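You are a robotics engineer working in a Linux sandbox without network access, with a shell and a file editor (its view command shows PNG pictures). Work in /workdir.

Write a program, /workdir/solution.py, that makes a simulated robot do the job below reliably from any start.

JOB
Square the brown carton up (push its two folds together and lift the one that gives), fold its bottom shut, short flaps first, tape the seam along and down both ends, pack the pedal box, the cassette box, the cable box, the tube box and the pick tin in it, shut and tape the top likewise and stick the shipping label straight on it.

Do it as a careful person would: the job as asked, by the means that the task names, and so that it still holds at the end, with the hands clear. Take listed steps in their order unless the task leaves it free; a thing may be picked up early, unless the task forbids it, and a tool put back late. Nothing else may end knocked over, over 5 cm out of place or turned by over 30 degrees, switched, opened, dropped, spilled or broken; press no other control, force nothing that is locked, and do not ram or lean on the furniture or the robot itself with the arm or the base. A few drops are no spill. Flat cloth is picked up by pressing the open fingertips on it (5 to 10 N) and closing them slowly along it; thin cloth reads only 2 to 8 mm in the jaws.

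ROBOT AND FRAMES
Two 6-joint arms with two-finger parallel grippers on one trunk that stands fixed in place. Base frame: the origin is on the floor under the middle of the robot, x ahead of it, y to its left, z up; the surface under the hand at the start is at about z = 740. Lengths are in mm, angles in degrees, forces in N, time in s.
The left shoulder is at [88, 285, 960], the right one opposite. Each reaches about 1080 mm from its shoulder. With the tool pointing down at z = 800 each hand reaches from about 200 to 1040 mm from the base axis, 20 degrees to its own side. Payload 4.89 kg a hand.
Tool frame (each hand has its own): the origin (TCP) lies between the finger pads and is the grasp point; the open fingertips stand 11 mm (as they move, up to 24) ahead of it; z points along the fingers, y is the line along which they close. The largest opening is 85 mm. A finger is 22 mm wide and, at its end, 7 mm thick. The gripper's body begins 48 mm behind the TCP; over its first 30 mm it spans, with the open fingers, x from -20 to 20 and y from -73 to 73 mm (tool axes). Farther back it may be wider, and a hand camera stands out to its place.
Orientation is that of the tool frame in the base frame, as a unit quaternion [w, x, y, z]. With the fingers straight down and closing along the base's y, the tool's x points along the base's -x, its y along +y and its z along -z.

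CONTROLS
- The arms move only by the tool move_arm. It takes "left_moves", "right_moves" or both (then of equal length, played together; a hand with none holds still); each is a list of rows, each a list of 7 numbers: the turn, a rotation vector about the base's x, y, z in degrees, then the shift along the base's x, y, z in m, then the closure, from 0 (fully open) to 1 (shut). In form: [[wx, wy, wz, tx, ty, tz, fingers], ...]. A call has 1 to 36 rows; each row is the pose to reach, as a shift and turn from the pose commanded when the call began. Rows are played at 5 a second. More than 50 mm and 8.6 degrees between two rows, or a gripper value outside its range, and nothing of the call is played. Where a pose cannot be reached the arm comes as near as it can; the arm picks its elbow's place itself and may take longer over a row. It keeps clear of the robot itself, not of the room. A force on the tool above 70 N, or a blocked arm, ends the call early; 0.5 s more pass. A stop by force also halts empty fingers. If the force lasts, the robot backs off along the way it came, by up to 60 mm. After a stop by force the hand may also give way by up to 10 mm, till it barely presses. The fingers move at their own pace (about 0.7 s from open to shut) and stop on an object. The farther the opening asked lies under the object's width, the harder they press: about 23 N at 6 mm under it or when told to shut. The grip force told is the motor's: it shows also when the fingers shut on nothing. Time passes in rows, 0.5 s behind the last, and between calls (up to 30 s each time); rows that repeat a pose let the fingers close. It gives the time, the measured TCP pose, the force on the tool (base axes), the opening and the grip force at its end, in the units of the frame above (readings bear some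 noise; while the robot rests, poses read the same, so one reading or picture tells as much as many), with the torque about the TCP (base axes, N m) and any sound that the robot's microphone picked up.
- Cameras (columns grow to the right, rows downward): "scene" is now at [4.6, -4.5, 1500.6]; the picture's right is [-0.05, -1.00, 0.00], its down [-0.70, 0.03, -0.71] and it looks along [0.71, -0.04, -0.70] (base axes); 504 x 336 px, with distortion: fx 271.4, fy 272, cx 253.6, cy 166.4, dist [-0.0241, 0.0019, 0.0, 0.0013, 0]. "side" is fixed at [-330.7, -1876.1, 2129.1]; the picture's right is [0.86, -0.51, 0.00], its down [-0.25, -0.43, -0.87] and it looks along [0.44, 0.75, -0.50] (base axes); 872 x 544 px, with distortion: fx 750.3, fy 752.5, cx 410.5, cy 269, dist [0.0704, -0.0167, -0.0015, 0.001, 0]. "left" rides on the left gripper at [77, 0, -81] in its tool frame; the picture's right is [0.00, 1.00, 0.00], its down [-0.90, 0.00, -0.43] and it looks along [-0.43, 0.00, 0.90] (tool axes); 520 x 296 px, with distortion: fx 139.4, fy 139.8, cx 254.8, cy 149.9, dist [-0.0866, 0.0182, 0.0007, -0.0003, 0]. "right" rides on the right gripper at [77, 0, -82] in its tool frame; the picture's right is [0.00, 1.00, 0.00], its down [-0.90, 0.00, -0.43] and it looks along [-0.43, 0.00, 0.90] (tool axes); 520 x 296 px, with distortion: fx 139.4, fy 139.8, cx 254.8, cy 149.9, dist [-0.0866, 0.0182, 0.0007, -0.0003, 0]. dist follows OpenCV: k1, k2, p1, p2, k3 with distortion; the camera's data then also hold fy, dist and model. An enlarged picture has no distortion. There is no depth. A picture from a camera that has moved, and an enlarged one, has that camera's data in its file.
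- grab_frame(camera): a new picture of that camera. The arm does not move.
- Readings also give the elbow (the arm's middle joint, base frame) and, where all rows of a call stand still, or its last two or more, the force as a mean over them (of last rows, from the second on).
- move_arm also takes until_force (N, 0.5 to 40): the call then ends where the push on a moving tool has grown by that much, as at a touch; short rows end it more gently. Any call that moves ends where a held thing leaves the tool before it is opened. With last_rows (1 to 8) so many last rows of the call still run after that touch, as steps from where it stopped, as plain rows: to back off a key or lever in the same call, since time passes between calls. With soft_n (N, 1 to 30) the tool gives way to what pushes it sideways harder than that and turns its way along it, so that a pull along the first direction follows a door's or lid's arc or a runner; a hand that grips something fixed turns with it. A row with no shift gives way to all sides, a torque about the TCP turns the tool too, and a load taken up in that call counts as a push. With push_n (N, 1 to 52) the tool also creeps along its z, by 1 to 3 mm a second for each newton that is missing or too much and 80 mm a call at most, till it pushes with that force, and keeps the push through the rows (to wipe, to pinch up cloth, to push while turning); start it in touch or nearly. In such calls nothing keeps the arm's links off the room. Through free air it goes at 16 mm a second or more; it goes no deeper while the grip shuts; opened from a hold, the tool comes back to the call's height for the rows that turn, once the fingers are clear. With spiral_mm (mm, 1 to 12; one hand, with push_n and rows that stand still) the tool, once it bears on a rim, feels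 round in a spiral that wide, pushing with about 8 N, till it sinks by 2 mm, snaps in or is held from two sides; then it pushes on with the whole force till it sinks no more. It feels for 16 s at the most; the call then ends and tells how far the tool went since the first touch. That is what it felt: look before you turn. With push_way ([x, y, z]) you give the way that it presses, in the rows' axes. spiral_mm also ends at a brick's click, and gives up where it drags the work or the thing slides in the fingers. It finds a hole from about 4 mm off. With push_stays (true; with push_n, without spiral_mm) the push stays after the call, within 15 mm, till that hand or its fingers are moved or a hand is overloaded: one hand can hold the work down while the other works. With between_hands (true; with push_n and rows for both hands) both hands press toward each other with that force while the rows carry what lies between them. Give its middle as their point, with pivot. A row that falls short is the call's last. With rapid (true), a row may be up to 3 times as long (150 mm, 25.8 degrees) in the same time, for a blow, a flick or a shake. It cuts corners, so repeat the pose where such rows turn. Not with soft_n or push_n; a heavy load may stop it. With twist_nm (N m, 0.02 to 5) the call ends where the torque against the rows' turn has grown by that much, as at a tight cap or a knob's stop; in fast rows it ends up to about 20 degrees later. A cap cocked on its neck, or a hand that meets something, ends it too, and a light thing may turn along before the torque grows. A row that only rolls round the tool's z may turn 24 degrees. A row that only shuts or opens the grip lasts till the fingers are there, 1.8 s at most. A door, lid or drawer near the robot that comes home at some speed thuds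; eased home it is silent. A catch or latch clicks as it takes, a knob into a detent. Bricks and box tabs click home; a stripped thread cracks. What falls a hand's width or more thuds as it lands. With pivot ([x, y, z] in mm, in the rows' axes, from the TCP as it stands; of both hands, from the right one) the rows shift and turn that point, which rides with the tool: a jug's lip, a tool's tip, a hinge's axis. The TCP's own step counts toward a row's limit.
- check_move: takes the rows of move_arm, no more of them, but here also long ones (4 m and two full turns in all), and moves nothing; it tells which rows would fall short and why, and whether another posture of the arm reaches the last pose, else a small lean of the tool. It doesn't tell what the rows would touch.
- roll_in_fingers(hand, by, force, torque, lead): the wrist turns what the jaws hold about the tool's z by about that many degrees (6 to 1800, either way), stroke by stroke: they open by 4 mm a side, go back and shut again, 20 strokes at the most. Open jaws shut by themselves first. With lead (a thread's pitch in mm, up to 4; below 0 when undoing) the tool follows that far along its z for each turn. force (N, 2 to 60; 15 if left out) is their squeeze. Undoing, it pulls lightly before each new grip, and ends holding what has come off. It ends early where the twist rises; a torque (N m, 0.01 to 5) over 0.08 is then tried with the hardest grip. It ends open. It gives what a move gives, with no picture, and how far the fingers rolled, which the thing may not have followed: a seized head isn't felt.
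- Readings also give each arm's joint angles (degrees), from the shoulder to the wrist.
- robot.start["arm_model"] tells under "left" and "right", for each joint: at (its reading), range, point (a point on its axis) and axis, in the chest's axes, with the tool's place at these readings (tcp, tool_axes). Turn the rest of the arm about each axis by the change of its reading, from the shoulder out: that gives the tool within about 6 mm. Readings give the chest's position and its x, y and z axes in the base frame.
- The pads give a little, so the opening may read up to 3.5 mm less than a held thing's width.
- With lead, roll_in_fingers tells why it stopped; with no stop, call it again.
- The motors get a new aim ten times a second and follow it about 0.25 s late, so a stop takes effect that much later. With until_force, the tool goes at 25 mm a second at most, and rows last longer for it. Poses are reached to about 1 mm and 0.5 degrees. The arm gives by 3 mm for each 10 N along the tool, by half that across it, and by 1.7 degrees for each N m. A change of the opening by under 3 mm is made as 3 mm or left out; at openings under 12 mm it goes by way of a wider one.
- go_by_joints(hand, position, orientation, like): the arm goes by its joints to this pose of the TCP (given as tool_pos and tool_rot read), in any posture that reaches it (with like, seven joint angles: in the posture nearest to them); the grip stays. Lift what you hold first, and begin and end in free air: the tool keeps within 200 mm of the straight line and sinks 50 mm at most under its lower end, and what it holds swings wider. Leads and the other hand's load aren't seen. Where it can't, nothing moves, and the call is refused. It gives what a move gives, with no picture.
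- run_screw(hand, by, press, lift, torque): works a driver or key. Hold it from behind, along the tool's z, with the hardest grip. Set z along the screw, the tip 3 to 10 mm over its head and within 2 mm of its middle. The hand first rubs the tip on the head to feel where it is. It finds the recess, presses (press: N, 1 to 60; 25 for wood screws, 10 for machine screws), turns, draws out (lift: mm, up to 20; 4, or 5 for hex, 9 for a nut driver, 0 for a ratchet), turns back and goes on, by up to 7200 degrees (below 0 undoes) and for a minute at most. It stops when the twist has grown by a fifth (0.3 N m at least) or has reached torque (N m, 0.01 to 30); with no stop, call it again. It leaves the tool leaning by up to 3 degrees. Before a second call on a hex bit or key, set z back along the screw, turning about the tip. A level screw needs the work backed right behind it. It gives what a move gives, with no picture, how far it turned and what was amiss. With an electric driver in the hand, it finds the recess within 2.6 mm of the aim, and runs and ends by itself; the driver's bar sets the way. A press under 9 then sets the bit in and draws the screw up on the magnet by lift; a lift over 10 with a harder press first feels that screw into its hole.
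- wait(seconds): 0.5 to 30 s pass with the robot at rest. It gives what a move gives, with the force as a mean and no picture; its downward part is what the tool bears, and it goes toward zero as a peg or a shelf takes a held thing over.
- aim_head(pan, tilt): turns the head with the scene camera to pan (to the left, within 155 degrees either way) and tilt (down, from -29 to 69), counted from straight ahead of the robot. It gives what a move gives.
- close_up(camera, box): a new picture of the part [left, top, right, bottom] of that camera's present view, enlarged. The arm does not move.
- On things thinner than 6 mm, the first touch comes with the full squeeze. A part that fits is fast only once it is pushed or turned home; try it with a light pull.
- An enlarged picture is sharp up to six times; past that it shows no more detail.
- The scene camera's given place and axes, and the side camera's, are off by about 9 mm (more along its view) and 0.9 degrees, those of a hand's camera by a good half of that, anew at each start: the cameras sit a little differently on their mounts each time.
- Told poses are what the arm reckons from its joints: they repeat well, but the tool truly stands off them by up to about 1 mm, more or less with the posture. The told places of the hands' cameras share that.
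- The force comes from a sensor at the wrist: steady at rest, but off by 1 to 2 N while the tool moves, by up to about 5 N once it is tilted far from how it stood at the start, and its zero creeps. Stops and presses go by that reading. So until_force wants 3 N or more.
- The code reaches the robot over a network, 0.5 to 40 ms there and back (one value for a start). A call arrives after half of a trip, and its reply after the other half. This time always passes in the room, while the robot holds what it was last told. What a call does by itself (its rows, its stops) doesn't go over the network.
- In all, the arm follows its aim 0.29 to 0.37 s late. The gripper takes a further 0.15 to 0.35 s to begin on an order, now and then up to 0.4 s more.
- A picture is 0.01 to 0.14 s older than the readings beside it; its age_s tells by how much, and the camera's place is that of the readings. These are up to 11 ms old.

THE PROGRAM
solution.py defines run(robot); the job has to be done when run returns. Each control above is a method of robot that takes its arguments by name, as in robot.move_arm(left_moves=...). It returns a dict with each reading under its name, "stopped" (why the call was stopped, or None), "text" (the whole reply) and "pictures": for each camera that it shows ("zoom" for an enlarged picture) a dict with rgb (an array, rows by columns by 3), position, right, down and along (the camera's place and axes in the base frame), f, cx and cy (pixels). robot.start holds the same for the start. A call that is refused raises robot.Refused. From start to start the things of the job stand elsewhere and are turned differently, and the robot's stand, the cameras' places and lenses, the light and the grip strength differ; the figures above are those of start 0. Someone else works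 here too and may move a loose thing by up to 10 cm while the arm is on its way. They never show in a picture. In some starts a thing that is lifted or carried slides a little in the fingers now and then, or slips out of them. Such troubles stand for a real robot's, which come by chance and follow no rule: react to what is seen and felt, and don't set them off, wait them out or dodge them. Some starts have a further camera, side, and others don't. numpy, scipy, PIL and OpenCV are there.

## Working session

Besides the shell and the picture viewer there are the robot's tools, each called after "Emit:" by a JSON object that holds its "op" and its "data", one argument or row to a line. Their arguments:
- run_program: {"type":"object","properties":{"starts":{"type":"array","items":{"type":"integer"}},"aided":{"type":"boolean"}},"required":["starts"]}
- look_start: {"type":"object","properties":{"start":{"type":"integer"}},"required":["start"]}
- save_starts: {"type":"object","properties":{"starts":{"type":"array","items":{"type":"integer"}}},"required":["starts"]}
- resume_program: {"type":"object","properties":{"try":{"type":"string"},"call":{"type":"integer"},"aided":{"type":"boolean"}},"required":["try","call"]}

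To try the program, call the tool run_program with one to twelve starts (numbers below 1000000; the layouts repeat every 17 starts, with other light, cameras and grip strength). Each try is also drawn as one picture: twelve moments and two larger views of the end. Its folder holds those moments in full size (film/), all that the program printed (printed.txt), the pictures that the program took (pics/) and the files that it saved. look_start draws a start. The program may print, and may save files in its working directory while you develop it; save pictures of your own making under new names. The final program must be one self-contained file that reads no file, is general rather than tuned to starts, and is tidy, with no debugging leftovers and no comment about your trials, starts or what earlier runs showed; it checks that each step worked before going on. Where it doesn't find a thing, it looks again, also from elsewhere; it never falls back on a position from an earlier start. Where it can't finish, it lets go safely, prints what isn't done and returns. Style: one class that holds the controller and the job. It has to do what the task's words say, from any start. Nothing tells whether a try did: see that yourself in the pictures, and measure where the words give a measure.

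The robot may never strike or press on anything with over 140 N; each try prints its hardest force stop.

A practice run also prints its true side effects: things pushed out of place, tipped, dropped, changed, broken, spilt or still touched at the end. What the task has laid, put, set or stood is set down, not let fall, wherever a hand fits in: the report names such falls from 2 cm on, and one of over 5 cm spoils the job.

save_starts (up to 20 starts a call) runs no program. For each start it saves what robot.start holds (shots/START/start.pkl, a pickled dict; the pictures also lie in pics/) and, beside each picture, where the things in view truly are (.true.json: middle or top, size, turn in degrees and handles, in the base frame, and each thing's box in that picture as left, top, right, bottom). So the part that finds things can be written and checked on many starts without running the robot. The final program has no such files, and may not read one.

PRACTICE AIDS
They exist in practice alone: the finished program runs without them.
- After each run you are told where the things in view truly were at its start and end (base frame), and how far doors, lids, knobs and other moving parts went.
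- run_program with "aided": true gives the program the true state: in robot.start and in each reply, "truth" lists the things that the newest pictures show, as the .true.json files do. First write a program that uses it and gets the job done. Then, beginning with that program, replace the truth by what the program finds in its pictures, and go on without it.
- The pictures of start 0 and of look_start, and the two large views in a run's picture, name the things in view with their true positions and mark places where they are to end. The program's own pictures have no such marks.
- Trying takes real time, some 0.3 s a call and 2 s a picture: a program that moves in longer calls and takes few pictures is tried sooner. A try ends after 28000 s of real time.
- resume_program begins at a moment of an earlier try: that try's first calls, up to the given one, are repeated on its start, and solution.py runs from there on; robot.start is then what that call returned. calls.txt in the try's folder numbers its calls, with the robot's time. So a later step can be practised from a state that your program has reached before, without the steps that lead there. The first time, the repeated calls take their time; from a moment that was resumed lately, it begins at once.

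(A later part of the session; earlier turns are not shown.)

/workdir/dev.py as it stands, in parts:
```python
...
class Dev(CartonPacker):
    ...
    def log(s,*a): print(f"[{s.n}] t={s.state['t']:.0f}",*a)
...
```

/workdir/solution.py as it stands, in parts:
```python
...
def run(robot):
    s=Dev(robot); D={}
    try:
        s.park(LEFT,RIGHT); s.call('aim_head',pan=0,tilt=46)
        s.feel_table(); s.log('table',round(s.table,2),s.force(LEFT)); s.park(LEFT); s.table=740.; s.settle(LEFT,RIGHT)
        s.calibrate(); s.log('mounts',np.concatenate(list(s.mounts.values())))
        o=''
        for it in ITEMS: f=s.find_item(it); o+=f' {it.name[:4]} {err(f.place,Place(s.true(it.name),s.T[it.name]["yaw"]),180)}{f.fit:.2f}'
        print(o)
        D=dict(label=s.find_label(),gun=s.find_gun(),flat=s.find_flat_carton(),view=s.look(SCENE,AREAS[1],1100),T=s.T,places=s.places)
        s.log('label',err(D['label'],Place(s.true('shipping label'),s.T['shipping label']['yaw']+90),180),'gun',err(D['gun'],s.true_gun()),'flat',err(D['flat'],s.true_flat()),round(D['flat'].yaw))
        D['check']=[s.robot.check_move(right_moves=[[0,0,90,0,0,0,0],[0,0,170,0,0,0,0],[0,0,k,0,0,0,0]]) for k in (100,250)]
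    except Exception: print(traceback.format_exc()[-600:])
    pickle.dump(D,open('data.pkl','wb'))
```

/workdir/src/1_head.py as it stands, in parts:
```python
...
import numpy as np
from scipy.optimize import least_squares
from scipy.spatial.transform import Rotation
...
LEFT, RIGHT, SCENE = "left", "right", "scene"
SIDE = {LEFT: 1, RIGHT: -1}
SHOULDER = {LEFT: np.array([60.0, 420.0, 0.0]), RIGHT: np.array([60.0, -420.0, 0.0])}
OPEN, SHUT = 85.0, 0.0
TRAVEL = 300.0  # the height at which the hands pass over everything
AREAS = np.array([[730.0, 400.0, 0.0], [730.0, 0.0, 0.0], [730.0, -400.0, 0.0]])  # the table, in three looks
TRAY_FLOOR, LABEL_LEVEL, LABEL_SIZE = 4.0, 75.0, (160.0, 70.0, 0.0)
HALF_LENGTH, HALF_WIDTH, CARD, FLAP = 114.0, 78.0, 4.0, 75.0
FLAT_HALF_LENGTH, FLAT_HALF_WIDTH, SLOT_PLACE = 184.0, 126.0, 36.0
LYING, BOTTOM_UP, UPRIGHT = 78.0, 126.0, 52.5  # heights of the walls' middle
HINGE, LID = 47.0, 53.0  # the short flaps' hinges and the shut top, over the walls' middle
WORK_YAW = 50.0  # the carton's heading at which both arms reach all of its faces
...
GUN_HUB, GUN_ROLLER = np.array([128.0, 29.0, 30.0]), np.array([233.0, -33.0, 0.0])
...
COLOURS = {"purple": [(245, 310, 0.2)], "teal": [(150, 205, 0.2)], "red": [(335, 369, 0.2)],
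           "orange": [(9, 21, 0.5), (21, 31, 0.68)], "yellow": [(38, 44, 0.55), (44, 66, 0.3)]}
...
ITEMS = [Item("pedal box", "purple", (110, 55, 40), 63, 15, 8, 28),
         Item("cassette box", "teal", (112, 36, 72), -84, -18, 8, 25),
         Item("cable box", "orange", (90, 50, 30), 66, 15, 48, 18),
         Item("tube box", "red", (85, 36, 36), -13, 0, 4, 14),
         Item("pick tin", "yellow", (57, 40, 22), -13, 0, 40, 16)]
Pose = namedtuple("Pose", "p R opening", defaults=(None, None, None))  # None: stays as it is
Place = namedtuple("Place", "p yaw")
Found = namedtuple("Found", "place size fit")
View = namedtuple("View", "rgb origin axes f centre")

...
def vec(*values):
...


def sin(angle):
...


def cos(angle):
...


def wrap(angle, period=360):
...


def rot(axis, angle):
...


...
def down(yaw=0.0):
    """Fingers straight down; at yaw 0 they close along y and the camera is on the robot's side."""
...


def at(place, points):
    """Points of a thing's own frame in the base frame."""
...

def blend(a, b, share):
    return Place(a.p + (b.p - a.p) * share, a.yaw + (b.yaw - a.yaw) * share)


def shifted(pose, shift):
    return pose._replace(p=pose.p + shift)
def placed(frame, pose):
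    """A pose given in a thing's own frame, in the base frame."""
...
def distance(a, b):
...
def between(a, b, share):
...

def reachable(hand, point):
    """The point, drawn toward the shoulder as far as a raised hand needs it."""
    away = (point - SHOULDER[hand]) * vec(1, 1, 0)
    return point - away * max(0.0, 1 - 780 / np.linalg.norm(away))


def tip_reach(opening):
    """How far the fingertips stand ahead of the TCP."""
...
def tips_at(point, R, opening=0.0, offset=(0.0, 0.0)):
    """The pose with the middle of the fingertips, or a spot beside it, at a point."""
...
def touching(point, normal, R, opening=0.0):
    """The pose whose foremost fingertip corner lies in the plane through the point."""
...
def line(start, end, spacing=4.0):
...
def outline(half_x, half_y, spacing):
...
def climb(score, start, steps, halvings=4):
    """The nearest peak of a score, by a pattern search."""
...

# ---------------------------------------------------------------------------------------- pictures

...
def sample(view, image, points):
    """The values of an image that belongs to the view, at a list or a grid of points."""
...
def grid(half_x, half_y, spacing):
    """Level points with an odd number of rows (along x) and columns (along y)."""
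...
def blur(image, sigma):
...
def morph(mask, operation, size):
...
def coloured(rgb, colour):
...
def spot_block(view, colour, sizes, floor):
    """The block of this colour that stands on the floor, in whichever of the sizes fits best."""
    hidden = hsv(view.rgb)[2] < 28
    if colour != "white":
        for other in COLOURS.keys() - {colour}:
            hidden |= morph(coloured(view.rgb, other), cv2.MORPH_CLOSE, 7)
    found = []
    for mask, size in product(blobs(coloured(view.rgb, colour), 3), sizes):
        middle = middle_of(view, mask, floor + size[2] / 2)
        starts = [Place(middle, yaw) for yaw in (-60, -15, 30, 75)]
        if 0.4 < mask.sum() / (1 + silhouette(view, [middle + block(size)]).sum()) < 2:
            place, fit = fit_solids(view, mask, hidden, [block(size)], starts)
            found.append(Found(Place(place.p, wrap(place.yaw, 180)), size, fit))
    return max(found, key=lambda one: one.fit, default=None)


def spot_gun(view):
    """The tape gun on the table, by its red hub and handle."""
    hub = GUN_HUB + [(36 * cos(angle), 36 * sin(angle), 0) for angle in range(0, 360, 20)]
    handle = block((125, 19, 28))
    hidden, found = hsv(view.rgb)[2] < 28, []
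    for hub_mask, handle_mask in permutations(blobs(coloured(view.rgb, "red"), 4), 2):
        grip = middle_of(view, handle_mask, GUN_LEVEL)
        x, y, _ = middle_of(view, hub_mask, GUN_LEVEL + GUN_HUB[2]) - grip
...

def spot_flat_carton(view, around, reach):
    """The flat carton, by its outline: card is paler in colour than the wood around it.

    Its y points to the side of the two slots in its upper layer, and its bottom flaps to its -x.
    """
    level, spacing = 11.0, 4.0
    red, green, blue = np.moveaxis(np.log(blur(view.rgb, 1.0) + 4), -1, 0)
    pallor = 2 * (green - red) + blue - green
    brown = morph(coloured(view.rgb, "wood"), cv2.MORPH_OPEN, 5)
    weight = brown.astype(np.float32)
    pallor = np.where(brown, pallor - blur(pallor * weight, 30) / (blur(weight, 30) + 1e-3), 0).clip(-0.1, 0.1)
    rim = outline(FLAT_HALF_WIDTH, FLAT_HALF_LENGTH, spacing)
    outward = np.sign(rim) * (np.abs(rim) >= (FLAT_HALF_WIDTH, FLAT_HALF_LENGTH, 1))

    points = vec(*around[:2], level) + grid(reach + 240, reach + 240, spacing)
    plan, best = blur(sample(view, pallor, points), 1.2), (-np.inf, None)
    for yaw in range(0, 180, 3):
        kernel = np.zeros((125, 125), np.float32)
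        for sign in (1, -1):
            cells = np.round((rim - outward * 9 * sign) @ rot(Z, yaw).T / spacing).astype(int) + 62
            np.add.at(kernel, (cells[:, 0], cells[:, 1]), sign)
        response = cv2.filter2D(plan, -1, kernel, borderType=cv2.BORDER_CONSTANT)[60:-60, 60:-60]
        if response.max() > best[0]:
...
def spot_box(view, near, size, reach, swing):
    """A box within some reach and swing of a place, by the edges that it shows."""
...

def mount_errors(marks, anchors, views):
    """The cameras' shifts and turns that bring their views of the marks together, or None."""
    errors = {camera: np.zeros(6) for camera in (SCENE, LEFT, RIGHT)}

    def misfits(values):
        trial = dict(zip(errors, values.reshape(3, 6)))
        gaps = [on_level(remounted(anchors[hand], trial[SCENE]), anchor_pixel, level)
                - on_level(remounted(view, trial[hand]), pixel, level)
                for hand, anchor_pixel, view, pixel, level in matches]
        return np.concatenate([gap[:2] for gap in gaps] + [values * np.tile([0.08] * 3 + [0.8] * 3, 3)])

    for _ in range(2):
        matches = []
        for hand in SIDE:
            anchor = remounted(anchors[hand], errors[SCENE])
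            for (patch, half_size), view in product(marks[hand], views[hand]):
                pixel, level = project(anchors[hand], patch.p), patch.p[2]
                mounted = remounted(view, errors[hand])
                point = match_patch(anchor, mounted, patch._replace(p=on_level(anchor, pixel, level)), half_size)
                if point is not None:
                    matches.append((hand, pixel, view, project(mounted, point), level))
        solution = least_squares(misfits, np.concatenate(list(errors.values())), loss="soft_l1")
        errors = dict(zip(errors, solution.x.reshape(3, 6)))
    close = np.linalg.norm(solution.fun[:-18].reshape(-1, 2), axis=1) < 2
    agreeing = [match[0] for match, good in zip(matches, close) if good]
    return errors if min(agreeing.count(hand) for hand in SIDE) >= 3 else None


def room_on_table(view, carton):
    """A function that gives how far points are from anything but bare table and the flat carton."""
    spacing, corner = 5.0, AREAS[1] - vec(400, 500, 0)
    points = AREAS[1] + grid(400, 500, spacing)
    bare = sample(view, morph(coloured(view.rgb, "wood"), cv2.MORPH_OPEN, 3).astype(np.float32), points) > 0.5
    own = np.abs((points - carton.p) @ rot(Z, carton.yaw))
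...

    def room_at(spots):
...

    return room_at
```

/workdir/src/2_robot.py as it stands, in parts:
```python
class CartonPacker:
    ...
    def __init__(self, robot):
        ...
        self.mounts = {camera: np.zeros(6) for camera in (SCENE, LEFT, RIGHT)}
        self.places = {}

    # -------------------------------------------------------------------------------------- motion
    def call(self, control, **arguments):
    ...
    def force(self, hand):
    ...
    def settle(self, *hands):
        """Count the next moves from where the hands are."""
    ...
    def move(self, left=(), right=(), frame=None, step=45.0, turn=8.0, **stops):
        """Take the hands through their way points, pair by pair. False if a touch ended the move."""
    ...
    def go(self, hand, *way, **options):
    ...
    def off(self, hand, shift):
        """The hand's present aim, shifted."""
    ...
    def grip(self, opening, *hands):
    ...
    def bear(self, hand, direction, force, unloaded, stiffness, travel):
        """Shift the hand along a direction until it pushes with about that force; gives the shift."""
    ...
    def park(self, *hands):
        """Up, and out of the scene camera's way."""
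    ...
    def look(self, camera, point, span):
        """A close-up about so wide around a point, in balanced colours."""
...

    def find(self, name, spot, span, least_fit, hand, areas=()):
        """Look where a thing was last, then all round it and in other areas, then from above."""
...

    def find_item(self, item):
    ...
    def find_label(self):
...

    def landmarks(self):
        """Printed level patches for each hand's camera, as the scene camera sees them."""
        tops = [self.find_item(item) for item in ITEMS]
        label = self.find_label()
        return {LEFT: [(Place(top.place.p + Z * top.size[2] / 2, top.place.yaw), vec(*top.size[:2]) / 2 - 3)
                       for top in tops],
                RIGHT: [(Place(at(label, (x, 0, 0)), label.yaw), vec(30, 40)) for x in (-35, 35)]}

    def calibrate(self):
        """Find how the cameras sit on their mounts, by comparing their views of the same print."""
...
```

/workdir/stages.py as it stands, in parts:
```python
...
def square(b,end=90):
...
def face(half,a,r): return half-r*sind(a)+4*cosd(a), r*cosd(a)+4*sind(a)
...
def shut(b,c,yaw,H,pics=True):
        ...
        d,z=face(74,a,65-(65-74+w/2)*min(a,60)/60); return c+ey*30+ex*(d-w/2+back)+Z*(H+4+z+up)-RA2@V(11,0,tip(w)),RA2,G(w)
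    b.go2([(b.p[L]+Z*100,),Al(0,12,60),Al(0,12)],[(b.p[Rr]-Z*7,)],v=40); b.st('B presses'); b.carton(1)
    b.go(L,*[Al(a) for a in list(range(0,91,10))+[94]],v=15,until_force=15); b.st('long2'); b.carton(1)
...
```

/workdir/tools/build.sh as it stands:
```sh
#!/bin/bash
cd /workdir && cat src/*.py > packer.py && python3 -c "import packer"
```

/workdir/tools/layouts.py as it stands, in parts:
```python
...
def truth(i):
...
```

View /workdir/tmp/m.png

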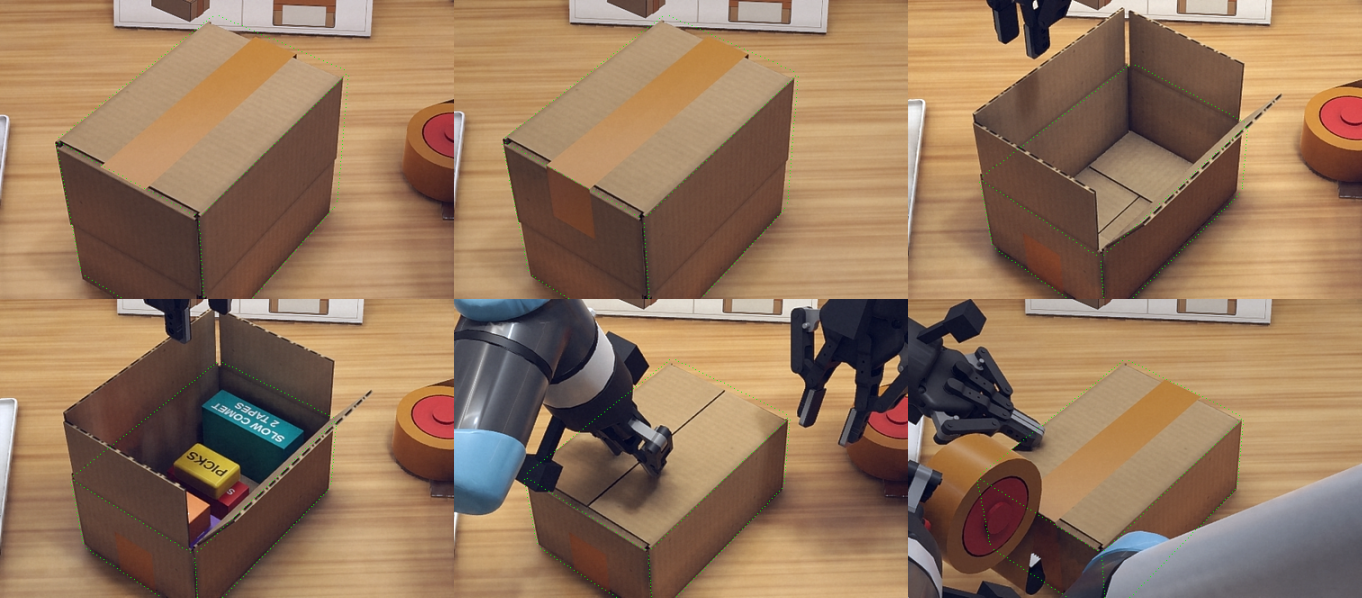

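```bash
cd /workdir
python3 - <<'E'
s=open('src/1_head.py').read()
a=s.index('def room_on_table')
s=s[:a]+'''def room_around(view, mask, discs):
    """A function that gives how far points on the table are from a mask and from some discs."""
    spacing, points = 5.0, AREAS[1] + grid(400, 500, 5.0)
    taken = sample(view, morph(mask, cv2.MORPH_OPEN, 3).astype(np.float32), points) > 0.5
    for middle, radius in discs:
        taken |= np.linalg.norm((points - middle)[..., :2], axis=-1) < radius
    room = spacing * (distance_transform_edt(~taken) - distance_transform_edt(taken))
    return lambda spots: map_coordinates(room, (np.atleast_2d(spots) - points[0, 0]).T[:2] / spacing,
                                         order=1, mode="nearest")


def cramped(room, needed):
    return np.mean(np.maximum(needed - room, 0) ** 2)
'''
s=s.replace("from scipy.optimize","from scipy.ndimage import distance_transform_edt, map_coordinates\nfrom scipy.optimize")
s=s.replace('''    return max(found, key=lambda one: one.fit, default=None)


def spot_gun''','''    return max(found, key=lambda one: one.fit, default=None)


def spot_item(view, item):
    """An item that stands on the tray: by its colour, then more exactly by its edges."""
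    found = spot_block(view, item.colour, [item.size], TRAY_FLOOR)
    return found and found._replace(place=spot_box(view, found.place, found.size, 6, 3).place)


def spot_gun''')
s=s.replace('''View = namedtuple''','''Sight = namedtuple("Sight", "spot span least_fit hand areas")  # how and where to look for a thing
Hold = namedtuple("Hold", "x y yaw level pitch gap")  # the carton between the two hands
View = namedtuple''')
s=s.replace('''def blend(a, b, share):
    return Place(a.p + (b.p - a.p) * share, a.yaw + (b.yaw - a.yaw) * share)


''','')
s=s.replace('''def reachable(''','''def same_place(a, b):
    return distance(a, b) < 8 and abs(wrap(a.yaw - b.yaw, 180)) < 5


def reachable(''')
s=s.replace('''# ---------------------------------------------------------------------------------------- pictures''','''# ------------------------------------------------------------------ poses in the carton's own frame

def on_fold(hand, y, z, lean=15.0):
    """Shut fingers that lean outward, with their inner edge at a fold of the flat carton."""
    return tips_at(vec(0, SIDE[hand] * y, z), rot(X, -SIDE[hand] * lean) @ down(), SHUT, (0, -7 * SIDE[hand]))


def on_end_wall(hand, level, pitch, gap):
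    """Open fingertips on an end wall; at pitch 0 the hand comes from above, at -90 from the robot."""
    R = rot(Y, pitch) @ rot(X, -30 * SIDE[hand]) @ down(-90 * SIDE[hand])
    return tips_at(vec(0, SIDE[hand] * gap, level), R, OPEN, (-11, 0))


def on_flap(hinge, outward, angle, radius):
    """A point on the outer face of a flap that is folded in by an angle, and the way into that face."""
    inward = -outward * cos(angle) - Z * sin(angle)
    return hinge + (Z * cos(angle) - outward * sin(angle)) * radius - inward * CARD, inward


def on_seam(top, height):
    """Two fingertips, one on each long flap."""
    return tips_at(vec(0, 40, top + height), rot(X, -25) @ down(-90), 40, (11, 0))


def beside_seam(top, height):
    """Shut fingers on the far long flap, clear of the tape gun's way."""
    return touching(vec(58, 45, top + height), -Z, rot(Z, 30) @ rot(Y, 55) @ down())


def gun_grip(pitch=48.0):
    """The hand on the tape gun's handle, in the gun's frame; pitched so that the handle bears on the palm."""
    return Pose(vec(45, 0, 2), rot(Y, -pitch) @ down(180))


def with_roller_at(grip, y, z, lean):
    """The hand that has the gun's roller over the seam, its handle leaning the way that the tape runs."""
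    axes = rot(X, -lean) @ np.column_stack([-Z, -Y, -X])
    return Pose(vec(0, y, z) + axes @ (grip.p - GUN_ROLLER), axes @ grip.R)


def pinching(heading, pitch):
    """Fingers that point along a heading, pitched down, and close on a level sheet."""
    return rot(Z, heading) @ rot(Y, pitch) @ np.column_stack([Y, Z, X])


# ---------------------------------------------------------------------------------------- pictures''')
open('src/1_head.py','w').write(s)

s=open('src/2_robot.py').read()
a=s.index('    def find(self, name'); b=s.index('    def landmarks')
s=s[:a]+'''    def glance(self, name, camera=SCENE, point=None, width=0):
        """One look for a thing, by default where it was last; its place or None."""
        spot, span, least_fit, _, _ = self.sights[name]
        point = self.places[name].p if point is None else point
        found = spot(self.look(camera, point, max(width, span)), point)
        if found and width > span:
            found = spot(self.look(camera, found.place.p, span), found.place.p)
        if found and found.fit > least_fit:
            self.places[name] = found.place
            return found.place
        return None

    def find(self, name):
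        """Look for a thing where it was last, then all over the table, then with a hand's camera."""
        _, _, _, hand, areas = self.sights[name]
        last = [self.places[name].p] if name in self.places else []
        place = self.glance(name) if last else None
        for camera, point in product((SCENE, hand), (*last, *areas)):
            if place:
                break
            if camera == hand:
                self.park(hand)
                self.go(hand, Pose(reachable(hand, vec(*point[:2], TRAVEL + 30))), Pose())
            place = self.glance(name, camera, point, 700)
        if not place:
            raise RuntimeError(f"the {name} is nowhere to be seen")
        return place

    def approach(self, name, hover, *hands):
        """Bring hands near a thing, anew if it is moved meanwhile; gives its place."""
        place = self.find(name)
        for _ in range(4):
            hover(place)
            seen = self.glance(name)
            if seen and same_place(seen, place):
                return seen
            self.park(*hands)
            place, before = self.find(name), place
            if same_place(place, before):
                hover(place)
                return place
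        raise RuntimeError(f"the {name} does not stay in its place")

    def spot_carton(self, view, point):
        """The erected carton, as high as it stands now."""
        near = Place(vec(*point[:2], self.height / 2), self.places[CARTON].yaw)
        size = (2 * HALF_WIDTH, 2 * HALF_LENGTH, self.height)
        found = spot_box(view, near, size, 24, 6)
        if found.fit < 0.6:
            found = spot_box(view, near, size, 114, 30)
        return found._replace(place=Place(vec(*found.place.p[:2], 0), found.place.yaw))

    def survey(self):
        """Get the cameras and the table's height right."""
        self.park(LEFT, RIGHT)
        self.call("aim_head", pan=0, tilt=46)
        self.look(SCENE, AREAS[1], 900)
        self.calibrate()
        if abs(self.feel_table()) > 3:
            self.calibrate()

    def feel_table(self):
        """Correct the table's height by a light touch beside the flat carton; gives the correction."""
        carton, (room, _) = self.find(FLAT), self.map_table()
        spots = at(carton, outline(FLAT_HALF_WIDTH + 40, FLAT_HALF_LENGTH + 40, 10))
        spot = spots[np.argmax(np.minimum(room(spots), 90) - np.linalg.norm(spots - AREAS[1], axis=1) / 3)]
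        hand = LEFT if spot[1] > 0 else RIGHT
        self.go(hand, tips_at(reachable(hand, spot + Z * 200), down()), tips_at(spot + Z * 60, down()), Pose())
        unloaded = self.force(hand)
        if self.go(hand, tips_at(spot - Z * 40, down()), step=10, until_force=4):
            raise RuntimeError("the table was not felt")
        self.bear(hand, -Z, 5, unloaded, 1.5, 8)
        correction = self.pose(hand).p[2] - tip_reach(SHUT)
        self.park(hand)
        self.table += correction
        self.settle(LEFT, RIGHT)
        self.lenses.clear()
        return correction

    def map_table(self):
        """How far points are from anything on the table but the carton, and from anything tall."""
        gun, label = self.find(GUN), self.find(LABEL)
        discs = [(at(gun, (x, 0, 0)), 14) for x in range(-55, 80, 15)]
        discs += [(at(gun, GUN_HUB), 55), (at(gun, GUN_ROLLER), 20), (label.p, 85)]
        view = self.look(SCENE, AREAS[1], 1100)
        tall = np.any([coloured(view.rgb, colour) for colour in COLOURS], 0)
        return room_around(view, tall | coloured(view.rgb, "white"), discs), room_around(view, tall, discs)

'''+s[b:]
s=s.replace('''        tops = [self.find_item(item) for item in ITEMS]
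        label = self.find_label()
        return {LEFT: [(Place(top.place.p + Z * top.size[2] / 2, top.place.yaw), vec(*top.size[:2]) / 2 - 3)
                       for top in tops],''','''        label = self.find(LABEL)
        return {LEFT: [(shifted(self.find(item.name), Z * item.size[2] / 2), vec(*item.size[:2]) / 2 - 3)
                       for item in ITEMS],''')
s=s.replace('''        self.places = {}
''','''        self.places, self.height, self.hold = {}, 0.0, None
        self.sights = {item.name: Sight(lambda view, _, item=item: spot_item(view, item), 300, 0.72, LEFT, AREAS)
                       for item in ITEMS}
        self.sights.update({
            LABEL: Sight(lambda view, _: spot_block(view, "white", [LABEL_SIZE], LABEL_LEVEL),
                         340, 0.75, RIGHT, AREAS[::-1]),
            GUN: Sight(lambda view, _: spot_gun(view), 560, 0.7, RIGHT, AREAS[::-1]),
            FLAT: Sight(spot_flat_carton, 620, 0.4, RIGHT, AREAS[[1, 0, 2]]),
            CARTON: Sight(self.spot_carton, 560, 0.5, RIGHT, ())})
''')
open('src/2_robot.py','w').write(s)
s=open('src/1_head.py').read()
s=s.replace('SIDE = {','FLAT, CARTON, GUN, LABEL = "flat carton", "carton", "tape gun", "label"\nSIDE = {',1).replace("def spot_flat_carton(view, around, reach):","def spot_flat_carton(view, around):").replace("grid(reach + 240, reach + 240, spacing)","grid(460, 460, spacing)")
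open('src/1_head.py','w').write(s)
E
cat > src/3_job.py <<'E'

    # --------------------------------------------------------------------------- squaring it up

    def plan_spots(self):
        """Where there is room to square the carton up, and where to work on it afterwards."""
        room, tall_room = self.map_table()
        rim = outline(FLAT_HALF_WIDTH, FLAT_HALF_LENGTH, 20)
        ends = np.array([Y, -Y])

        def squaring_cost(state):
            place = Place(vec(*state[:2], 0), state[2])
            folds = at(place, ends * FLAT_HALF_LENGTH)
            walls = at(place, ends * HALF_LENGTH + vec(-30, 0, 0))
            return (10 * cramped(room(at(place, rim)), 12) + cramped(room(folds), 35) + cramped(tall_room(folds), 75)
                    + cramped(tall_room(walls), 90) + np.sum(((state - vec(705, 0, 0)) / vec(7, 9, 2)) ** 2))

        def working_cost(state):
            middle = vec(*state, 0)
            walls = np.vstack([at(Place(middle, yaw), ends * HALF_LENGTH) for yaw in (0, 25, WORK_YAW)])
            return (cramped(room(middle), 155) + cramped(tall_room(walls), 80)
                    + np.sum(((state - vec(705, -15)) / vec(4, 3)) ** 2))

        squaring = min(product(range(660, 781, 10), range(-100, 101, 10), range(-20, 21, 5)),
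                       key=lambda state: squaring_cost(vec(*state)))
        working = min(product(range(670, 741, 5), range(-50, 41, 5)), key=lambda state: working_cost(vec(*state)))
        return Place(vec(*squaring[:2], 0), squaring[2]), vec(*working), room

    def slide_flat_carton(self, goal, room):
        """Slide and turn the flat carton under two fingertips, stroke by stroke."""
        for _ in range(7):
            place = self.find(FLAT)
            if distance(place, goal) < 15 and abs(wrap(place.yaw - goal.yaw)) < 5:
                return
            stroke = sliding_route(place, goal, room)[:8]
            skew = (stroke[-1].yaw + place.yaw) / 2

            def on_top(spot, hand, height):
                point = at(Place(spot.p, spot.yaw - skew), (0, 105 * SIDE[hand], height))
                return touching(point, -Z, rot(X, -15 * SIDE[hand]) @ down())

            self.move(**{hand: [Pose(reachable(hand, on_top(place, hand, 200).p), opening=SHUT),
                                on_top(place, hand, 45), Pose()] for hand in SIDE})
            seen = self.glance(FLAT)
            if not seen or same_place(seen, place):
                unloaded = {hand: self.force(hand) for hand in SIDE}
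                self.move(**{hand: [on_top(place, hand, 10), Pose()] for hand in SIDE}, step=12)
                heights = {hand: 10 - self.bear(hand, -Z, 7, unloaded[hand], 2.5, 6) for hand in SIDE}
                self.move(**{hand: [on_top(spot, hand, heights[hand]) for spot in stroke] for hand in SIDE}, step=15)
                self.move(**{hand: [self.off(hand, Z * 60)] for hand in SIDE})
            self.park(LEFT, RIGHT)
        raise RuntimeError("the flat carton does not slide into place")

    def push_folds(self, flat, firmness):
        """Push the folds together until the right one rises, and follow it up."""
        self.move(frame=flat, step=20, **{hand: [on_fold(hand, FLAT_HALF_LENGTH + 10, 8)] for hand in SIDE})
        self.move([on_fold(LEFT, FLAT_HALF_LENGTH + gap, 4) for gap in (10, -2)],
                  [on_fold(RIGHT, FLAT_HALF_LENGTH + gap, 7) for gap in (10, -2)], flat, step=4)
        left, right = [], []
        for angle, squeeze in ((8, 4 + firmness), (16, 8 + firmness), (26, 4), (35, 2), (45, 1.5), (55, 1), (65, 0),
                               (75, 0), (90, 0)):
            y, lean = FLAT_HALF_LENGTH - 74 * (1 - cos(angle)) - squeeze, np.interp(angle, (45, 85), (15, 40))
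            left.append(on_fold(LEFT, y, 4 + 14 * (sin(lean) - sin(15)), lean))
            right.append(on_fold(RIGHT, y, 2 + 148 * sin(angle)))
        self.move(left, right, flat, step=10)

    def take_by_end_walls(self, flat):
        """Change to a hold on both end walls without letting the carton fold up again."""
        self.hold = Hold(*flat.p[:2], flat.yaw, LYING, -60, 115)
        outward = rot(Z, flat.yaw) @ Y
        self.go(LEFT, self.off(LEFT, outward * 15 + Z * 40), step=20)
        self.go(LEFT, shifted(on_end_wall(LEFT, LYING, -60, 136), Z * 10)._replace(opening=SHUT),
                on_end_wall(LEFT, LYING, -60, 124), on_end_wall(LEFT, LYING, -60, 115), frame=flat, step=20)
        middle, high = vec(0, -116, LYING), Z * 60
        first, upright = on_fold(RIGHT, 0, 0), on_end_wall(RIGHT, LYING, 0, 0)
        corner = rot(Y, -60) @ X * 42
        way = [touching(middle + Z * 73, Y, first.R)]
        way += [touching(middle + high, Y, between(first, upright, share).R) for share in np.linspace(0, 1, 13)]
        way += [touching(middle + high + (corner - high) * share, Y, rot(Y, -60 * share) @ upright.R)
                for share in np.linspace(0, 1, 9)[1:]]
        way += [touching(middle + corner * (1 - share), Y, rot(Y, -60) @ upright.R, OPEN * share)
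                for share in np.linspace(0, 1, 7)[1:]]
        self.go(RIGHT, *way, frame=flat, step=8, turn=8.5)
        self.carry(gap=110)

    def hold_poses(self, hold):
        frame = Place(vec(hold.x, hold.y, 0), hold.yaw)
        return {hand: placed(frame, on_end_wall(hand, hold.level, hold.pitch, hold.gap)) for hand in SIDE}

    def carry(self, step=20, **changes):
        """Move the hands as one pair on the carton's end walls."""
        start, self.hold = vec(*self.hold), self.hold._replace(**changes)
        turn = np.abs(vec(*self.hold) - start)[[2, 4]].sum()
        holds = np.linspace(start, self.hold, int(turn / 7.5) + 2)[1:]
        poses = [self.hold_poses(Hold(*hold)) for hold in holds]
        self.move(**{hand: [pair[hand] for pair in poses] for hand in SIDE}, step=step)

    def squeeze(self):
        """The force with which the hands press the carton between them."""
        return (self.force(LEFT) - self.force(RIGHT)) @ rot(Z, self.hold.yaw) @ Y / 2

    def seize(self, pitch):
        """With the hands beside the end walls: pitch them and take hold."""
        self.carry(pitch=pitch, gap=140)
        idle = self.squeeze()
        self.carry(gap=110)
        if self.squeeze() - idle < 3:
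            raise RuntimeError("the carton is not between the hands")

    def set_down(self, level):
        self.carry(level=level + 8)
        self.carry(level=level, step=4)
        self.carry(gap=120, step=6)
        self.carry(gap=140)

    def tip_over(self, level, x, y):
        """Turn the held carton by a quarter in the air, its near side upward."""
        self.carry(level=level)
        self.carry(x=x, y=y, yaw=0, pitch=30)

    def swing_to_work(self, level):
        """Turn the standing carton to the heading at which it is worked on."""
        self.seize(-20)
        self.carry(level=level + 6)
        self.carry(yaw=WORK_YAW)
        self.set_down(level)
        self.places[CARTON] = Place(vec(self.hold.x, self.hold.y, 0), WORK_YAW)
        self.height, self.hold = level + HINGE + 2, None

    def overfold(self, angle):
        """Shear the held carton past square, so that its creases spring back to square."""
        shears = np.linspace(0, angle, 9)
        poses, axes = self.hold_poses(self.hold), rot(Z, self.hold.yaw)
        self.move(step=12, **{hand: [shifted(poses[hand], axes @ vec(sin(shear), cos(shear) - 1, 0) * 110 * SIDE[hand])
                                     for shear in (*shears[1:], *shears[-2::-1])] for hand in SIDE})

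    def square_up(self):
        """From the flat carton to a square one that stands bottom up."""
        for firmness in (0, 2, 3):
            goal, self.work_spot, room = self.plan_spots()
            self.slide_flat_carton(goal, room)
            flat = self.approach(FLAT, lambda place: self.move(frame=place, **{
                hand: [on_fold(hand, FLAT_HALF_LENGTH + 10, z) for z in (150, 60, 60)] for hand in SIDE}), LEFT, RIGHT)
            self.push_folds(flat, firmness)
            self.take_by_end_walls(flat)
            if self.is_square(flat):
                break
            self.carry(gap=190, step=8)
            self.hold = None
            self.park(LEFT, RIGHT)
        else:
            raise RuntimeError("the carton does not open")
        self.tip_over(157, *self.work_spot)
        self.overfold(48)
        self.set_down(BOTTOM_UP)
        self.swing_to_work(BOTTOM_UP)

    def is_square(self, flat):
        lying = shifted(flat, Z * LYING)
        size = (2 * FLAT_HALF_WIDTH, 2 * HALF_LENGTH, 2 * HALF_WIDTH)
        found = spot_box(self.look(SCENE, lying.p, 560), lying, size, 12, 3)
        self.note("square", found.place.p - lying.p, found.place.yaw - flat.yaw, found.fit, self.squeeze())
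        return found.fit > 0.35 and self.squeeze() > 2

    def turn_upright(self):
        """Two quarter turns, from bottom up to bottom down."""
        def hover(place):
            self.hold = Hold(*place.p[:2], place.yaw, BOTTOM_UP + 130, -60, 140)
            self.move(**{hand: [pose] for hand, pose in self.hold_poses(self.hold).items()})

        place = self.approach(CARTON, hover, LEFT, RIGHT)
        self.carry(x=place.p[0], y=place.p[1], yaw=place.yaw, level=BOTTOM_UP, step=40)
        for over, level in ((157, LYING), (110, UPRIGHT + 2)):
            self.seize(-60)
            self.tip_over(over, *self.work_spot)
            self.set_down(level)
        self.swing_to_work(UPRIGHT + 2)
        self.height -= 2
        self.park(LEFT, RIGHT)
        self.find(CARTON)

    # ---------------------------------------------------------------------------------- the flaps

    def fold_short_flaps(self, frame, hinge):
        """Crease both short flaps, then hold them shut: the right hand lies across one, the left presses the other."""
        def creasing(hand, angle, back=0.0, up=0.0):
            side = -SIDE[hand]
            lean = 40 if hand == LEFT else np.interp(angle, (0, 60), (0, 10))
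            point, inward = on_flap(vec(0, 110 * side, hinge), Y * side, angle, 62)
            return touching(point + vec(0, back * side, up) + inward * angle / 45, inward,
                            rot(X, -lean * side) @ down(-90 * side), 40)

        def across(angle, lean, up=0.0):
            point, _ = on_flap(vec(33, 110, hinge), Y, angle, 63)
            return tips_at(point + vec(0, 2 * cos(angle), up), rot(X, -lean) @ down(180), OPEN, (0, -46))

        def pressing(angle, back=0.0, up=0.0):
            point, inward = on_flap(vec(-6, -110, hinge), -Y, angle, 58)
            return touching(point + vec(0, -back, up) + inward * angle / 30, inward, rot(X, 55) @ down(90))

        self.move(frame=frame, **{hand: [creasing(hand, 0, 22), creasing(hand, 0, 10)] for hand in SIDE})
        self.move(frame=frame, step=15, **{hand: [creasing(hand, angle) for angle in range(0, 101, 10)] for hand in SIDE})
        easing = {hand: [creasing(hand, angle) for angle in (80, 60, 40)] + [creasing(hand, 30, 10, 25)] for hand in SIDE}
        self.move(easing[LEFT] + [pressing(35, 10, 35), pressing(35)],
                  easing[RIGHT] + [across(35, 0, 35), across(35, 0)], frame, step=30)
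        angles = range(40, 91, 10)
        self.move([pressing(angle) for angle in (*angles, 99)],
                  [across(angle, min(14, 0.7 * (angle - 35))) for angle in (*angles, 94)]
                  + [across(94 + 3 * share, 14 - 14 * share) for share in (0.25, 0.5, 0.75, 1)], frame, step=15)

    def fold_long_flaps(self, frame, hinge, splayed):
        """Fold the far long flap with the left hand, then the near one with the right. False if one jams."""
        def on_far(angle, y=-42.0, back=0.0):
            point, inward = on_flap(vec(-74, y, hinge + CARD), -X, angle, np.interp(angle, (0, 30), (68, 62)))
            return touching(point - X * back + inward * angle / 30, inward, rot(Y, -25) @ rot(X, 30) @ down(90))

        def on_near(angle, back=0.0, up=0.0):
            point, _ = on_flap(vec(74, 30, hinge + CARD), X, angle, np.interp(angle, (0, 60), (65, 56)))
            return tips_at(point + vec(back - 18, 0, up), rot(X, -25) @ down(-90), 36, (11, 0))

        along = rot(Z, frame.yaw) @ Y
        self.go(LEFT, self.off(LEFT, Z * 35 - along * 45), self.off(LEFT, Z * 40 - along * 90),
                *(placed(frame, pose) for pose in (on_far(0, -160, 30), on_far(0, back=25), on_far(0, back=5))))
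        angles = (0, 5, 10, 15, *range(20, 91, 10))
        if not self.move([placed(frame, on_far(angle)) for angle in angles],
                         [self.off(RIGHT, -Z * np.interp(angle, (0, 40), (0, 6))) for angle in angles],
                         step=15, until_force=14):
            return False
        self.note("long1")
        self.move([self.off(LEFT, -Z * 7)], [self.off(RIGHT, Z * 100), placed(frame, on_near(-splayed, 12, 50)),
                                            placed(frame, on_near(-splayed, 12))])
        self.note("B presses")
        return self.go(RIGHT, *(on_near(angle) for angle in (*range(-splayed, 91, 10), 94)),
                       frame=frame, step=15, until_force=15)

    def shut(self, level, splayed):
        """Fold the upper flaps shut, the short ones first; the left hand is left holding them."""
        def hover(place):
            self.move(frame=place, left=[Pose(vec(0, 190, level + 190), rot(X, -40) @ down(-90), 40)],
                      right=[Pose(vec(0, -170, level + 190), down(90), 40)])

        for _ in range(3):
            self.height = level + HINGE + 2
            place = self.approach(CARTON, hover, LEFT, RIGHT)
            from_behind = Place(place.p, place.yaw + 180)
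            self.fold_short_flaps(from_behind, level + HINGE)
            self.note("short flaps")
            if self.fold_long_flaps(from_behind, level + HINGE, splayed):
                self.note("long2")
                self.height = level + LID
                axes = rot(Z, place.yaw)
                self.go(LEFT, self.off(LEFT, axes @ vec(0, 10, 25)),
                        *(placed(place, on_seam(self.height, height)) for height in (17, -3)), step=20)
                self.go(RIGHT, self.off(RIGHT, axes @ vec(0, -15, 30)), self.off(RIGHT, axes @ vec(-150, -40, 70)))
                self.go(RIGHT, Pose(vec(600, -420, TRAVEL), down(90)))
                self.note("held")
                if self.glance(CARTON):
                    return
            self.park(LEFT, RIGHT)
        raise RuntimeError("the flaps do not go shut")

    def splay_near_flap(self):
        """Bend the near long flap outward, out of the packing hand's way, while the far one is held."""
        def astride(hand, angle=0.0, up=0.0, opening=30.0):
            side, swing = SIDE[hand], rot(Y, SIDE[hand] * angle)
            hinge = vec(74 * side, 35 * side, UPRIGHT + HINGE + CARD)
            return Pose(hinge + swing @ vec(2 * side, 0, 69 + up), swing @ down(-90 * side), opening)

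        place = self.approach(CARTON, lambda seen: self.move(
            frame=seen, **{hand: [astride(hand, up=90), astride(hand, up=55)] for hand in SIDE}), LEFT, RIGHT)
        self.move([astride(LEFT)], [astride(RIGHT)], place, step=20)
        self.grip(SHUT, LEFT, RIGHT)
        self.go(RIGHT, *(astride(RIGHT, angle, 0, SHUT) for angle in (*np.linspace(0, 75, 11), 66, 56, 47, 38)), frame=place)
        self.grip(30, RIGHT)
        self.go(RIGHT, astride(RIGHT, 38, 65), frame=place)
        self.grip(30, LEFT)
        self.go(LEFT, astride(LEFT, up=65), frame=place)
        self.park(LEFT, RIGHT)

    # ------------------------------------------------------------------------------------- taping

    def take_gun(self):
        """Grip the tape gun; the wrist gets there one way round or the other."""
        def grip_pose(place):
            for nudge, way_round in product((0, -3, 3, -6, 6), (90, -90)):
                pose = placed(Place(place.p, place.yaw + nudge), gun_grip())
                pose = pose._replace(p=at(place, gun_grip().p))
                over = [Pose(reachable(RIGHT, pose.p + Z * 230), down(yaw), 45) for yaw in (0, way_round)]
                spare = rot(pose.R[:, 2], -np.sign(way_round) * 2) @ pose.R
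                rows = self.rows(RIGHT, [*over, Pose(pose.p, spare, 45)][way_round > 0:])
                if "fall short" not in self.call("check_move", right_moves=rows)["text"]:
                    return over[way_round > 0:], pose
            raise RuntimeError("the tape gun is out of reach")

        def hover(place):
            self.gun_way, self.gun_home = grip_pose(place)
            self.go(RIGHT, *self.gun_way, shifted(self.gun_home, Z * 110), Pose())

        self.approach(GUN, hover, RIGHT)
        self.go(RIGHT, shifted(self.gun_home, Z * 45))
        self.go(RIGHT, self.gun_home, step=15)
        self.grip(8, RIGHT)
        if not 12 < self.pose(RIGHT).opening < 28:
            raise RuntimeError("the tape gun's handle is not in the fingers")
        self.go(RIGHT, self.off(RIGHT, Z * 70), step=15)
        self.go(RIGHT, self.off(RIGHT, Z * 130))
        if len(self.gun_way) > 1:
            self.go(RIGHT, *self.unwinding())
        return gun_grip()

    def unwinding(self):
        """The way by which the wrist, with the gun, comes round to its other side."""
        return [Pose(vec(600, -520, TRAVEL), rot(Z, yaw) @ gun_grip().R) for yaw in (45, 135, 225, 315)]

    def put_gun_back(self):
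        self.go(RIGHT, self.off(RIGHT, Z * 130))
        way = self.unwinding()[::-1] if len(self.gun_way) > 1 else [Pose(self.gun_home.p + Z * 300)]
        self.go(RIGHT, *way, shifted(self.gun_home, Z * 200), shifted(self.gun_home, Z * 25))
        self.go(RIGHT, shifted(self.gun_home, -Z * 10), step=5, until_force=4)
        self.grip(50, RIGHT)
        self.go(RIGHT, shifted(self.gun_home, Z * 110), *self.gun_way[::-1])
        self.gun_way = None
        self.park(RIGHT)

    def run_tape(self, grip):
        """One strip: up the far end wall, along the seam and down the near end wall, where it is cut."""
        place, top = self.places[CARTON], self.height + 2
        along = rot(Z, place.yaw) @ Y

        def roll(*way, **options):
            return self.go(RIGHT, *(with_roller_at(grip, y, top + z, lean) for y, z, lean in way), frame=place, **options)

        roll((-165, 40, -5), (-165, -20, -5), (-145, -55, -5))
        unloaded = self.force(RIGHT)
        roll((-123, -55, -5), step=6)
        place = shifted(place, along * (self.bear(RIGHT, along, 3.5, unloaded, 0.8, 8) - 2))
        self.note("far wall", (unloaded - self.force(RIGHT)) @ rot(Z, place.yaw), (place.p - self.places[CARTON].p) @ along)
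        roll((-121, -8, -5), (-118, 4, -5), (-110, 10, -5), (-20, 10, 0), step=10)
        self.note("mid", (unloaded - self.force(RIGHT)) @ rot(Z, place.yaw))
        self.go(LEFT, self.off(LEFT, Z * 20 + along * 10), placed(place, beside_seam(top, 20)))
        self.go(LEFT, beside_seam(top, -9), frame=place, step=6)
        roll((60, 10, 25), (108, 10, 42), step=12)
        self.note("end", (unloaded - self.force(RIGHT)) @ rot(Z, place.yaw))
        roll((116, 9, 46), (124, 9, 52), (133, 4, 58), (133, -8, 58), step=6)
        unloaded = self.force(RIGHT)
        roll((123, -10, 58), step=6)
        place = shifted(place, -along * (self.bear(RIGHT, -along, 4, unloaded, 1.0, 6) - 1))
        self.note("near wall", (unloaded - self.force(RIGHT)) @ rot(Z, place.yaw), (place.p - self.places[CARTON].p) @ along)
        roll((122, -53, 58), step=6)
        self.note("down", (unloaded - self.force(RIGHT)) @ rot(Z, place.yaw), self.heard[-40:])
        roll((122, -53, 50), turn=3)
        self.heard = ""
        for lean in range(47, 31, -3):
            roll((122, -53, lean), turn=1.5)
            if "snap" in self.heard:
                break
        else:
            raise RuntimeError("the tape does not tear off")
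        self.note("cut", lean, (unloaded - self.force(RIGHT)) @ rot(Z, place.yaw))
        roll((150, -50, lean + 3), step=10)
        self.go(LEFT, self.off(LEFT, vec(30, 60, 60)))
        self.park(LEFT)

    def tape(self):
        self.run_tape(self.take_gun())
        self.put_gun_back()
        place = self.find(CARTON)
        self.note("tape", tape_cover(self.look(SCENE, place.p + Z * self.height / 2, 480), place, self.height))

    # ------------------------------------------------------------------------------------ packing

    def pick(self, item):
        _, width, height = item.size

        def over(place, up):
            return tips_at(place.p + Z * (height / 2 - item.depth + up), down(wrap(place.yaw, 180)), width)._replace(
                opening=width + 16)

        def hover(place):
            self.go(LEFT, Pose(vec(*self.aim[LEFT].p[:2], TRAVEL - 20)),
                    over(place, 0)._replace(p=vec(*place.p[:2], TRAVEL - 20)), over(place, item.depth + 60), Pose())

        place = self.approach(item.name, hover, LEFT)
        self.go(LEFT, over(place, item.depth + 8))
        if not self.go(LEFT, over(place, 0), step=10, until_force=8):
            return False
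        self.grip(width - 8, LEFT)
        self.go(LEFT, self.off(LEFT, Z * 20), step=10)
        return abs(self.pose(LEFT).opening - width) < 5

    def stow(self, item, carton):
        _, width, height = item.size
        R = rot(X, item.lean) @ down()
        low_edge = np.sign(item.lean) * width / 2
        goal = tips_at(vec(6 if item.lean else 12, item.along - low_edge, item.on) - R @ vec(0, -low_edge, height - item.depth),
                       R, width)._replace(opening=None)
        entry = shifted(goal, R[:, 2] * (260 - goal.p[2]) / R[2, 2])
        self.go(LEFT, Pose(vec(*self.aim[LEFT].p[:2], 260)), placed(carton, entry))
        self.go(LEFT, shifted(goal, -R[:, 2] * 25), frame=carton, step=30)
        self.go(LEFT, shifted(goal, -Z * 6), frame=carton, step=8, until_force=4)
        self.note(item.name, self.pose(LEFT).p - placed(carton, goal).p)
        self.grip(width + 8, LEFT)
        self.go(LEFT, shifted(goal, -R[:, 2] * 40), frame=carton, step=10)
        self.go(LEFT, entry, frame=carton)
        self.settle(LEFT)

    def pack(self):
        self.splay_near_flap()
        for item in ITEMS:
            for _ in range(4):
                if self.pick(item):
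                    break
                self.grip(item.size[1] + 16, LEFT)
                self.park(LEFT)
            else:
                raise RuntimeError(f"the {item.name} cannot be picked up")
            self.stow(item, self.glance(CARTON) or self.places[CARTON])

    # ---------------------------------------------------------------------------------- the label

    def take_label(self):
        """Pinch the label where it stands out over the feeder's edge, and lift it off."""
        def pinch(back=0.0, up=0.0):
            R = pinching(0, 25)
            return tips_at(vec(-65, 0, 2 + up) - R[:, 2] * back, R)._replace(opening=24)

        def hover(place):
            self.go(RIGHT, Pose(reachable(RIGHT, at(place, (-140, 0, 220))), down(place.yaw - 90), 24),
                    placed(place, pinch(60, 60)), Pose())

        place = self.approach(LABEL, hover, RIGHT)
        self.go(RIGHT, pinch(45), frame=place)
        self.go(RIGHT, pinch(), frame=place, step=10)
        self.grip(SHUT, RIGHT)
        self.go(RIGHT, self.off(RIGHT, rot(Z, place.yaw) @ vec(-17, 0, 170)), step=8)

    def stick_label(self):
        """Let the label's far end touch, lay the rest down over it, let go and dab it on."""
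        self.take_label()
        carton, top, R = self.find(CARTON), self.height + 2, pinching(90, 45)

        def laying(y, height, opening=SHUT):
            return tips_at(vec(-36, y, top + height), R)._replace(opening=opening)

        def dabbing(y, height):
            return tips_at(vec(-36, y, top + height), rot(X, -15) @ down(-90))

        self.go(RIGHT, Pose(vec(650, -400, TRAVEL), pinching(50, 45)), Pose(vec(700, -200, TRAVEL), pinching(100, 45)),
                placed(carton, laying(25, 160)), step=25, turn=5)
        self.go(RIGHT, laying(25, 123), *(laying(80 - 136 * cos(angle), 136 * sin(angle)) for angle in (50, 35, 20, 5)),
                frame=carton, step=8)
        self.go(LEFT, dabbing(50, 100), dabbing(50, 15), frame=carton)
        unloaded = self.force(LEFT)
        self.go(LEFT, dabbing(50, -2), frame=carton, step=5)
        depth = -2 - self.bear(LEFT, -Z, 8, unloaded, 2.0, 6)
        self.go(RIGHT, *[laying(-56, 14, 12)] * 4, laying(-90, 18, 12), frame=carton, step=5)
        self.go(RIGHT, laying(-120, 80, 12), frame=carton)
        self.go(RIGHT, Pose(vec(700, -300, TRAVEL), pinching(100, 45)))
        self.park(RIGHT)
        for y in (68, 25, 0, -25, -48, -68):
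            self.go(LEFT, self.off(LEFT, Z * 14), placed(carton, dabbing(y, 12)))
            self.go(LEFT, dabbing(y, depth), Pose(), frame=carton, step=6)
        self.park(LEFT)
        carton = self.find(CARTON)
        found = spot_block(self.look(SCENE, carton.p + Z * top, 420), "white", [LABEL_SIZE], self.height)
        self.note("label", found and ((found.place.p - carton.p) @ rot(Z, carton.yaw), wrap(found.place.yaw - carton.yaw - 90, 180), found.fit))

    # ------------------------------------------------------------------------------------ the job

    def note(self, *values):
        pass

    def steps(self):
        return [("look the table over", self.survey),
                ("square the carton up", self.square_up),
                ("fold the bottom shut", lambda: self.shut(BOTTOM_UP, 0)),
                ("tape the bottom", self.tape),
                ("turn the carton upright", self.turn_upright),
                ("pack the five things", self.pack),
                ("fold the top shut", lambda: self.shut(UPRIGHT, 40)),
                ("tape the top", self.tape),
                ("stick the label on", self.stick_label)]
E
python3 - <<'E'
s=open('/workdir/src/1_head.py').read()
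s=s.replace('''def mount_errors(''','''def tape_cover(view, carton, top):
    """The shares of the seam, and of its way down the near end wall, that lie under tape."""
    red, _, blue = np.moveaxis(np.log(blur(view.rgb, 1.5) + 4), -1, 0)
    covers = []
    for way in (line((0, -105, top), (0, 105, top)), line((0, HALF_LENGTH, top - 10), (0, HALF_LENGTH, top - 38))):
        tape, card = (np.mean([sample(view, red - blue, at(carton, way + X * x)) for x in offsets], 0)
                      for offsets in ((-10, 10), (-48, 48)))
        covers.append(np.round(np.percentile(tape - card, (0, 10, 50)) * 100))
    return covers


def mount_errors(''')
s+='''

def sliding_route(start, goal, room):
    """Places, at most 10 degrees apart, by which the flat carton gets to the goal with most room."""
    rim, routes = outline(FLAT_HALF_WIDTH, FLAT_HALF_LENGTH, 20), []
    turn = wrap(goal.yaw - start.yaw)
    for turn in (turn, turn - 360 * np.sign(turn)):
        count = int(max(abs(turn) / 10, distance(start, goal) / 40)) + 1
        route, total = [start], 0.0
        for index in range(1, count):
            yaw = start.yaw + turn * index / count
            straight = route[-1].p + (goal.p - route[-1].p) / (count + 1 - index)

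            def cost(state):
                middle = vec(*state, 0)
                return 20 * cramped(room(at(Place(middle, yaw), rim)), 12) + np.sum(((middle - straight) / 12) ** 2)

            state, score = climb(lambda trial: -cost(trial), straight[:2], (16, 16), 2)
            route.append(Place(vec(*state, 0), yaw))
            total += 10 - score
        routes.append((total, route[1:] + [Place(goal.p, start.yaw + turn)]))
    return min(routes, key=lambda option: option[0])[1]
'''
open('/workdir/src/1_head.py','w').write(s)
E
tools/build.sh && wc -l packer.py
```

```text
1253 packer.py
```

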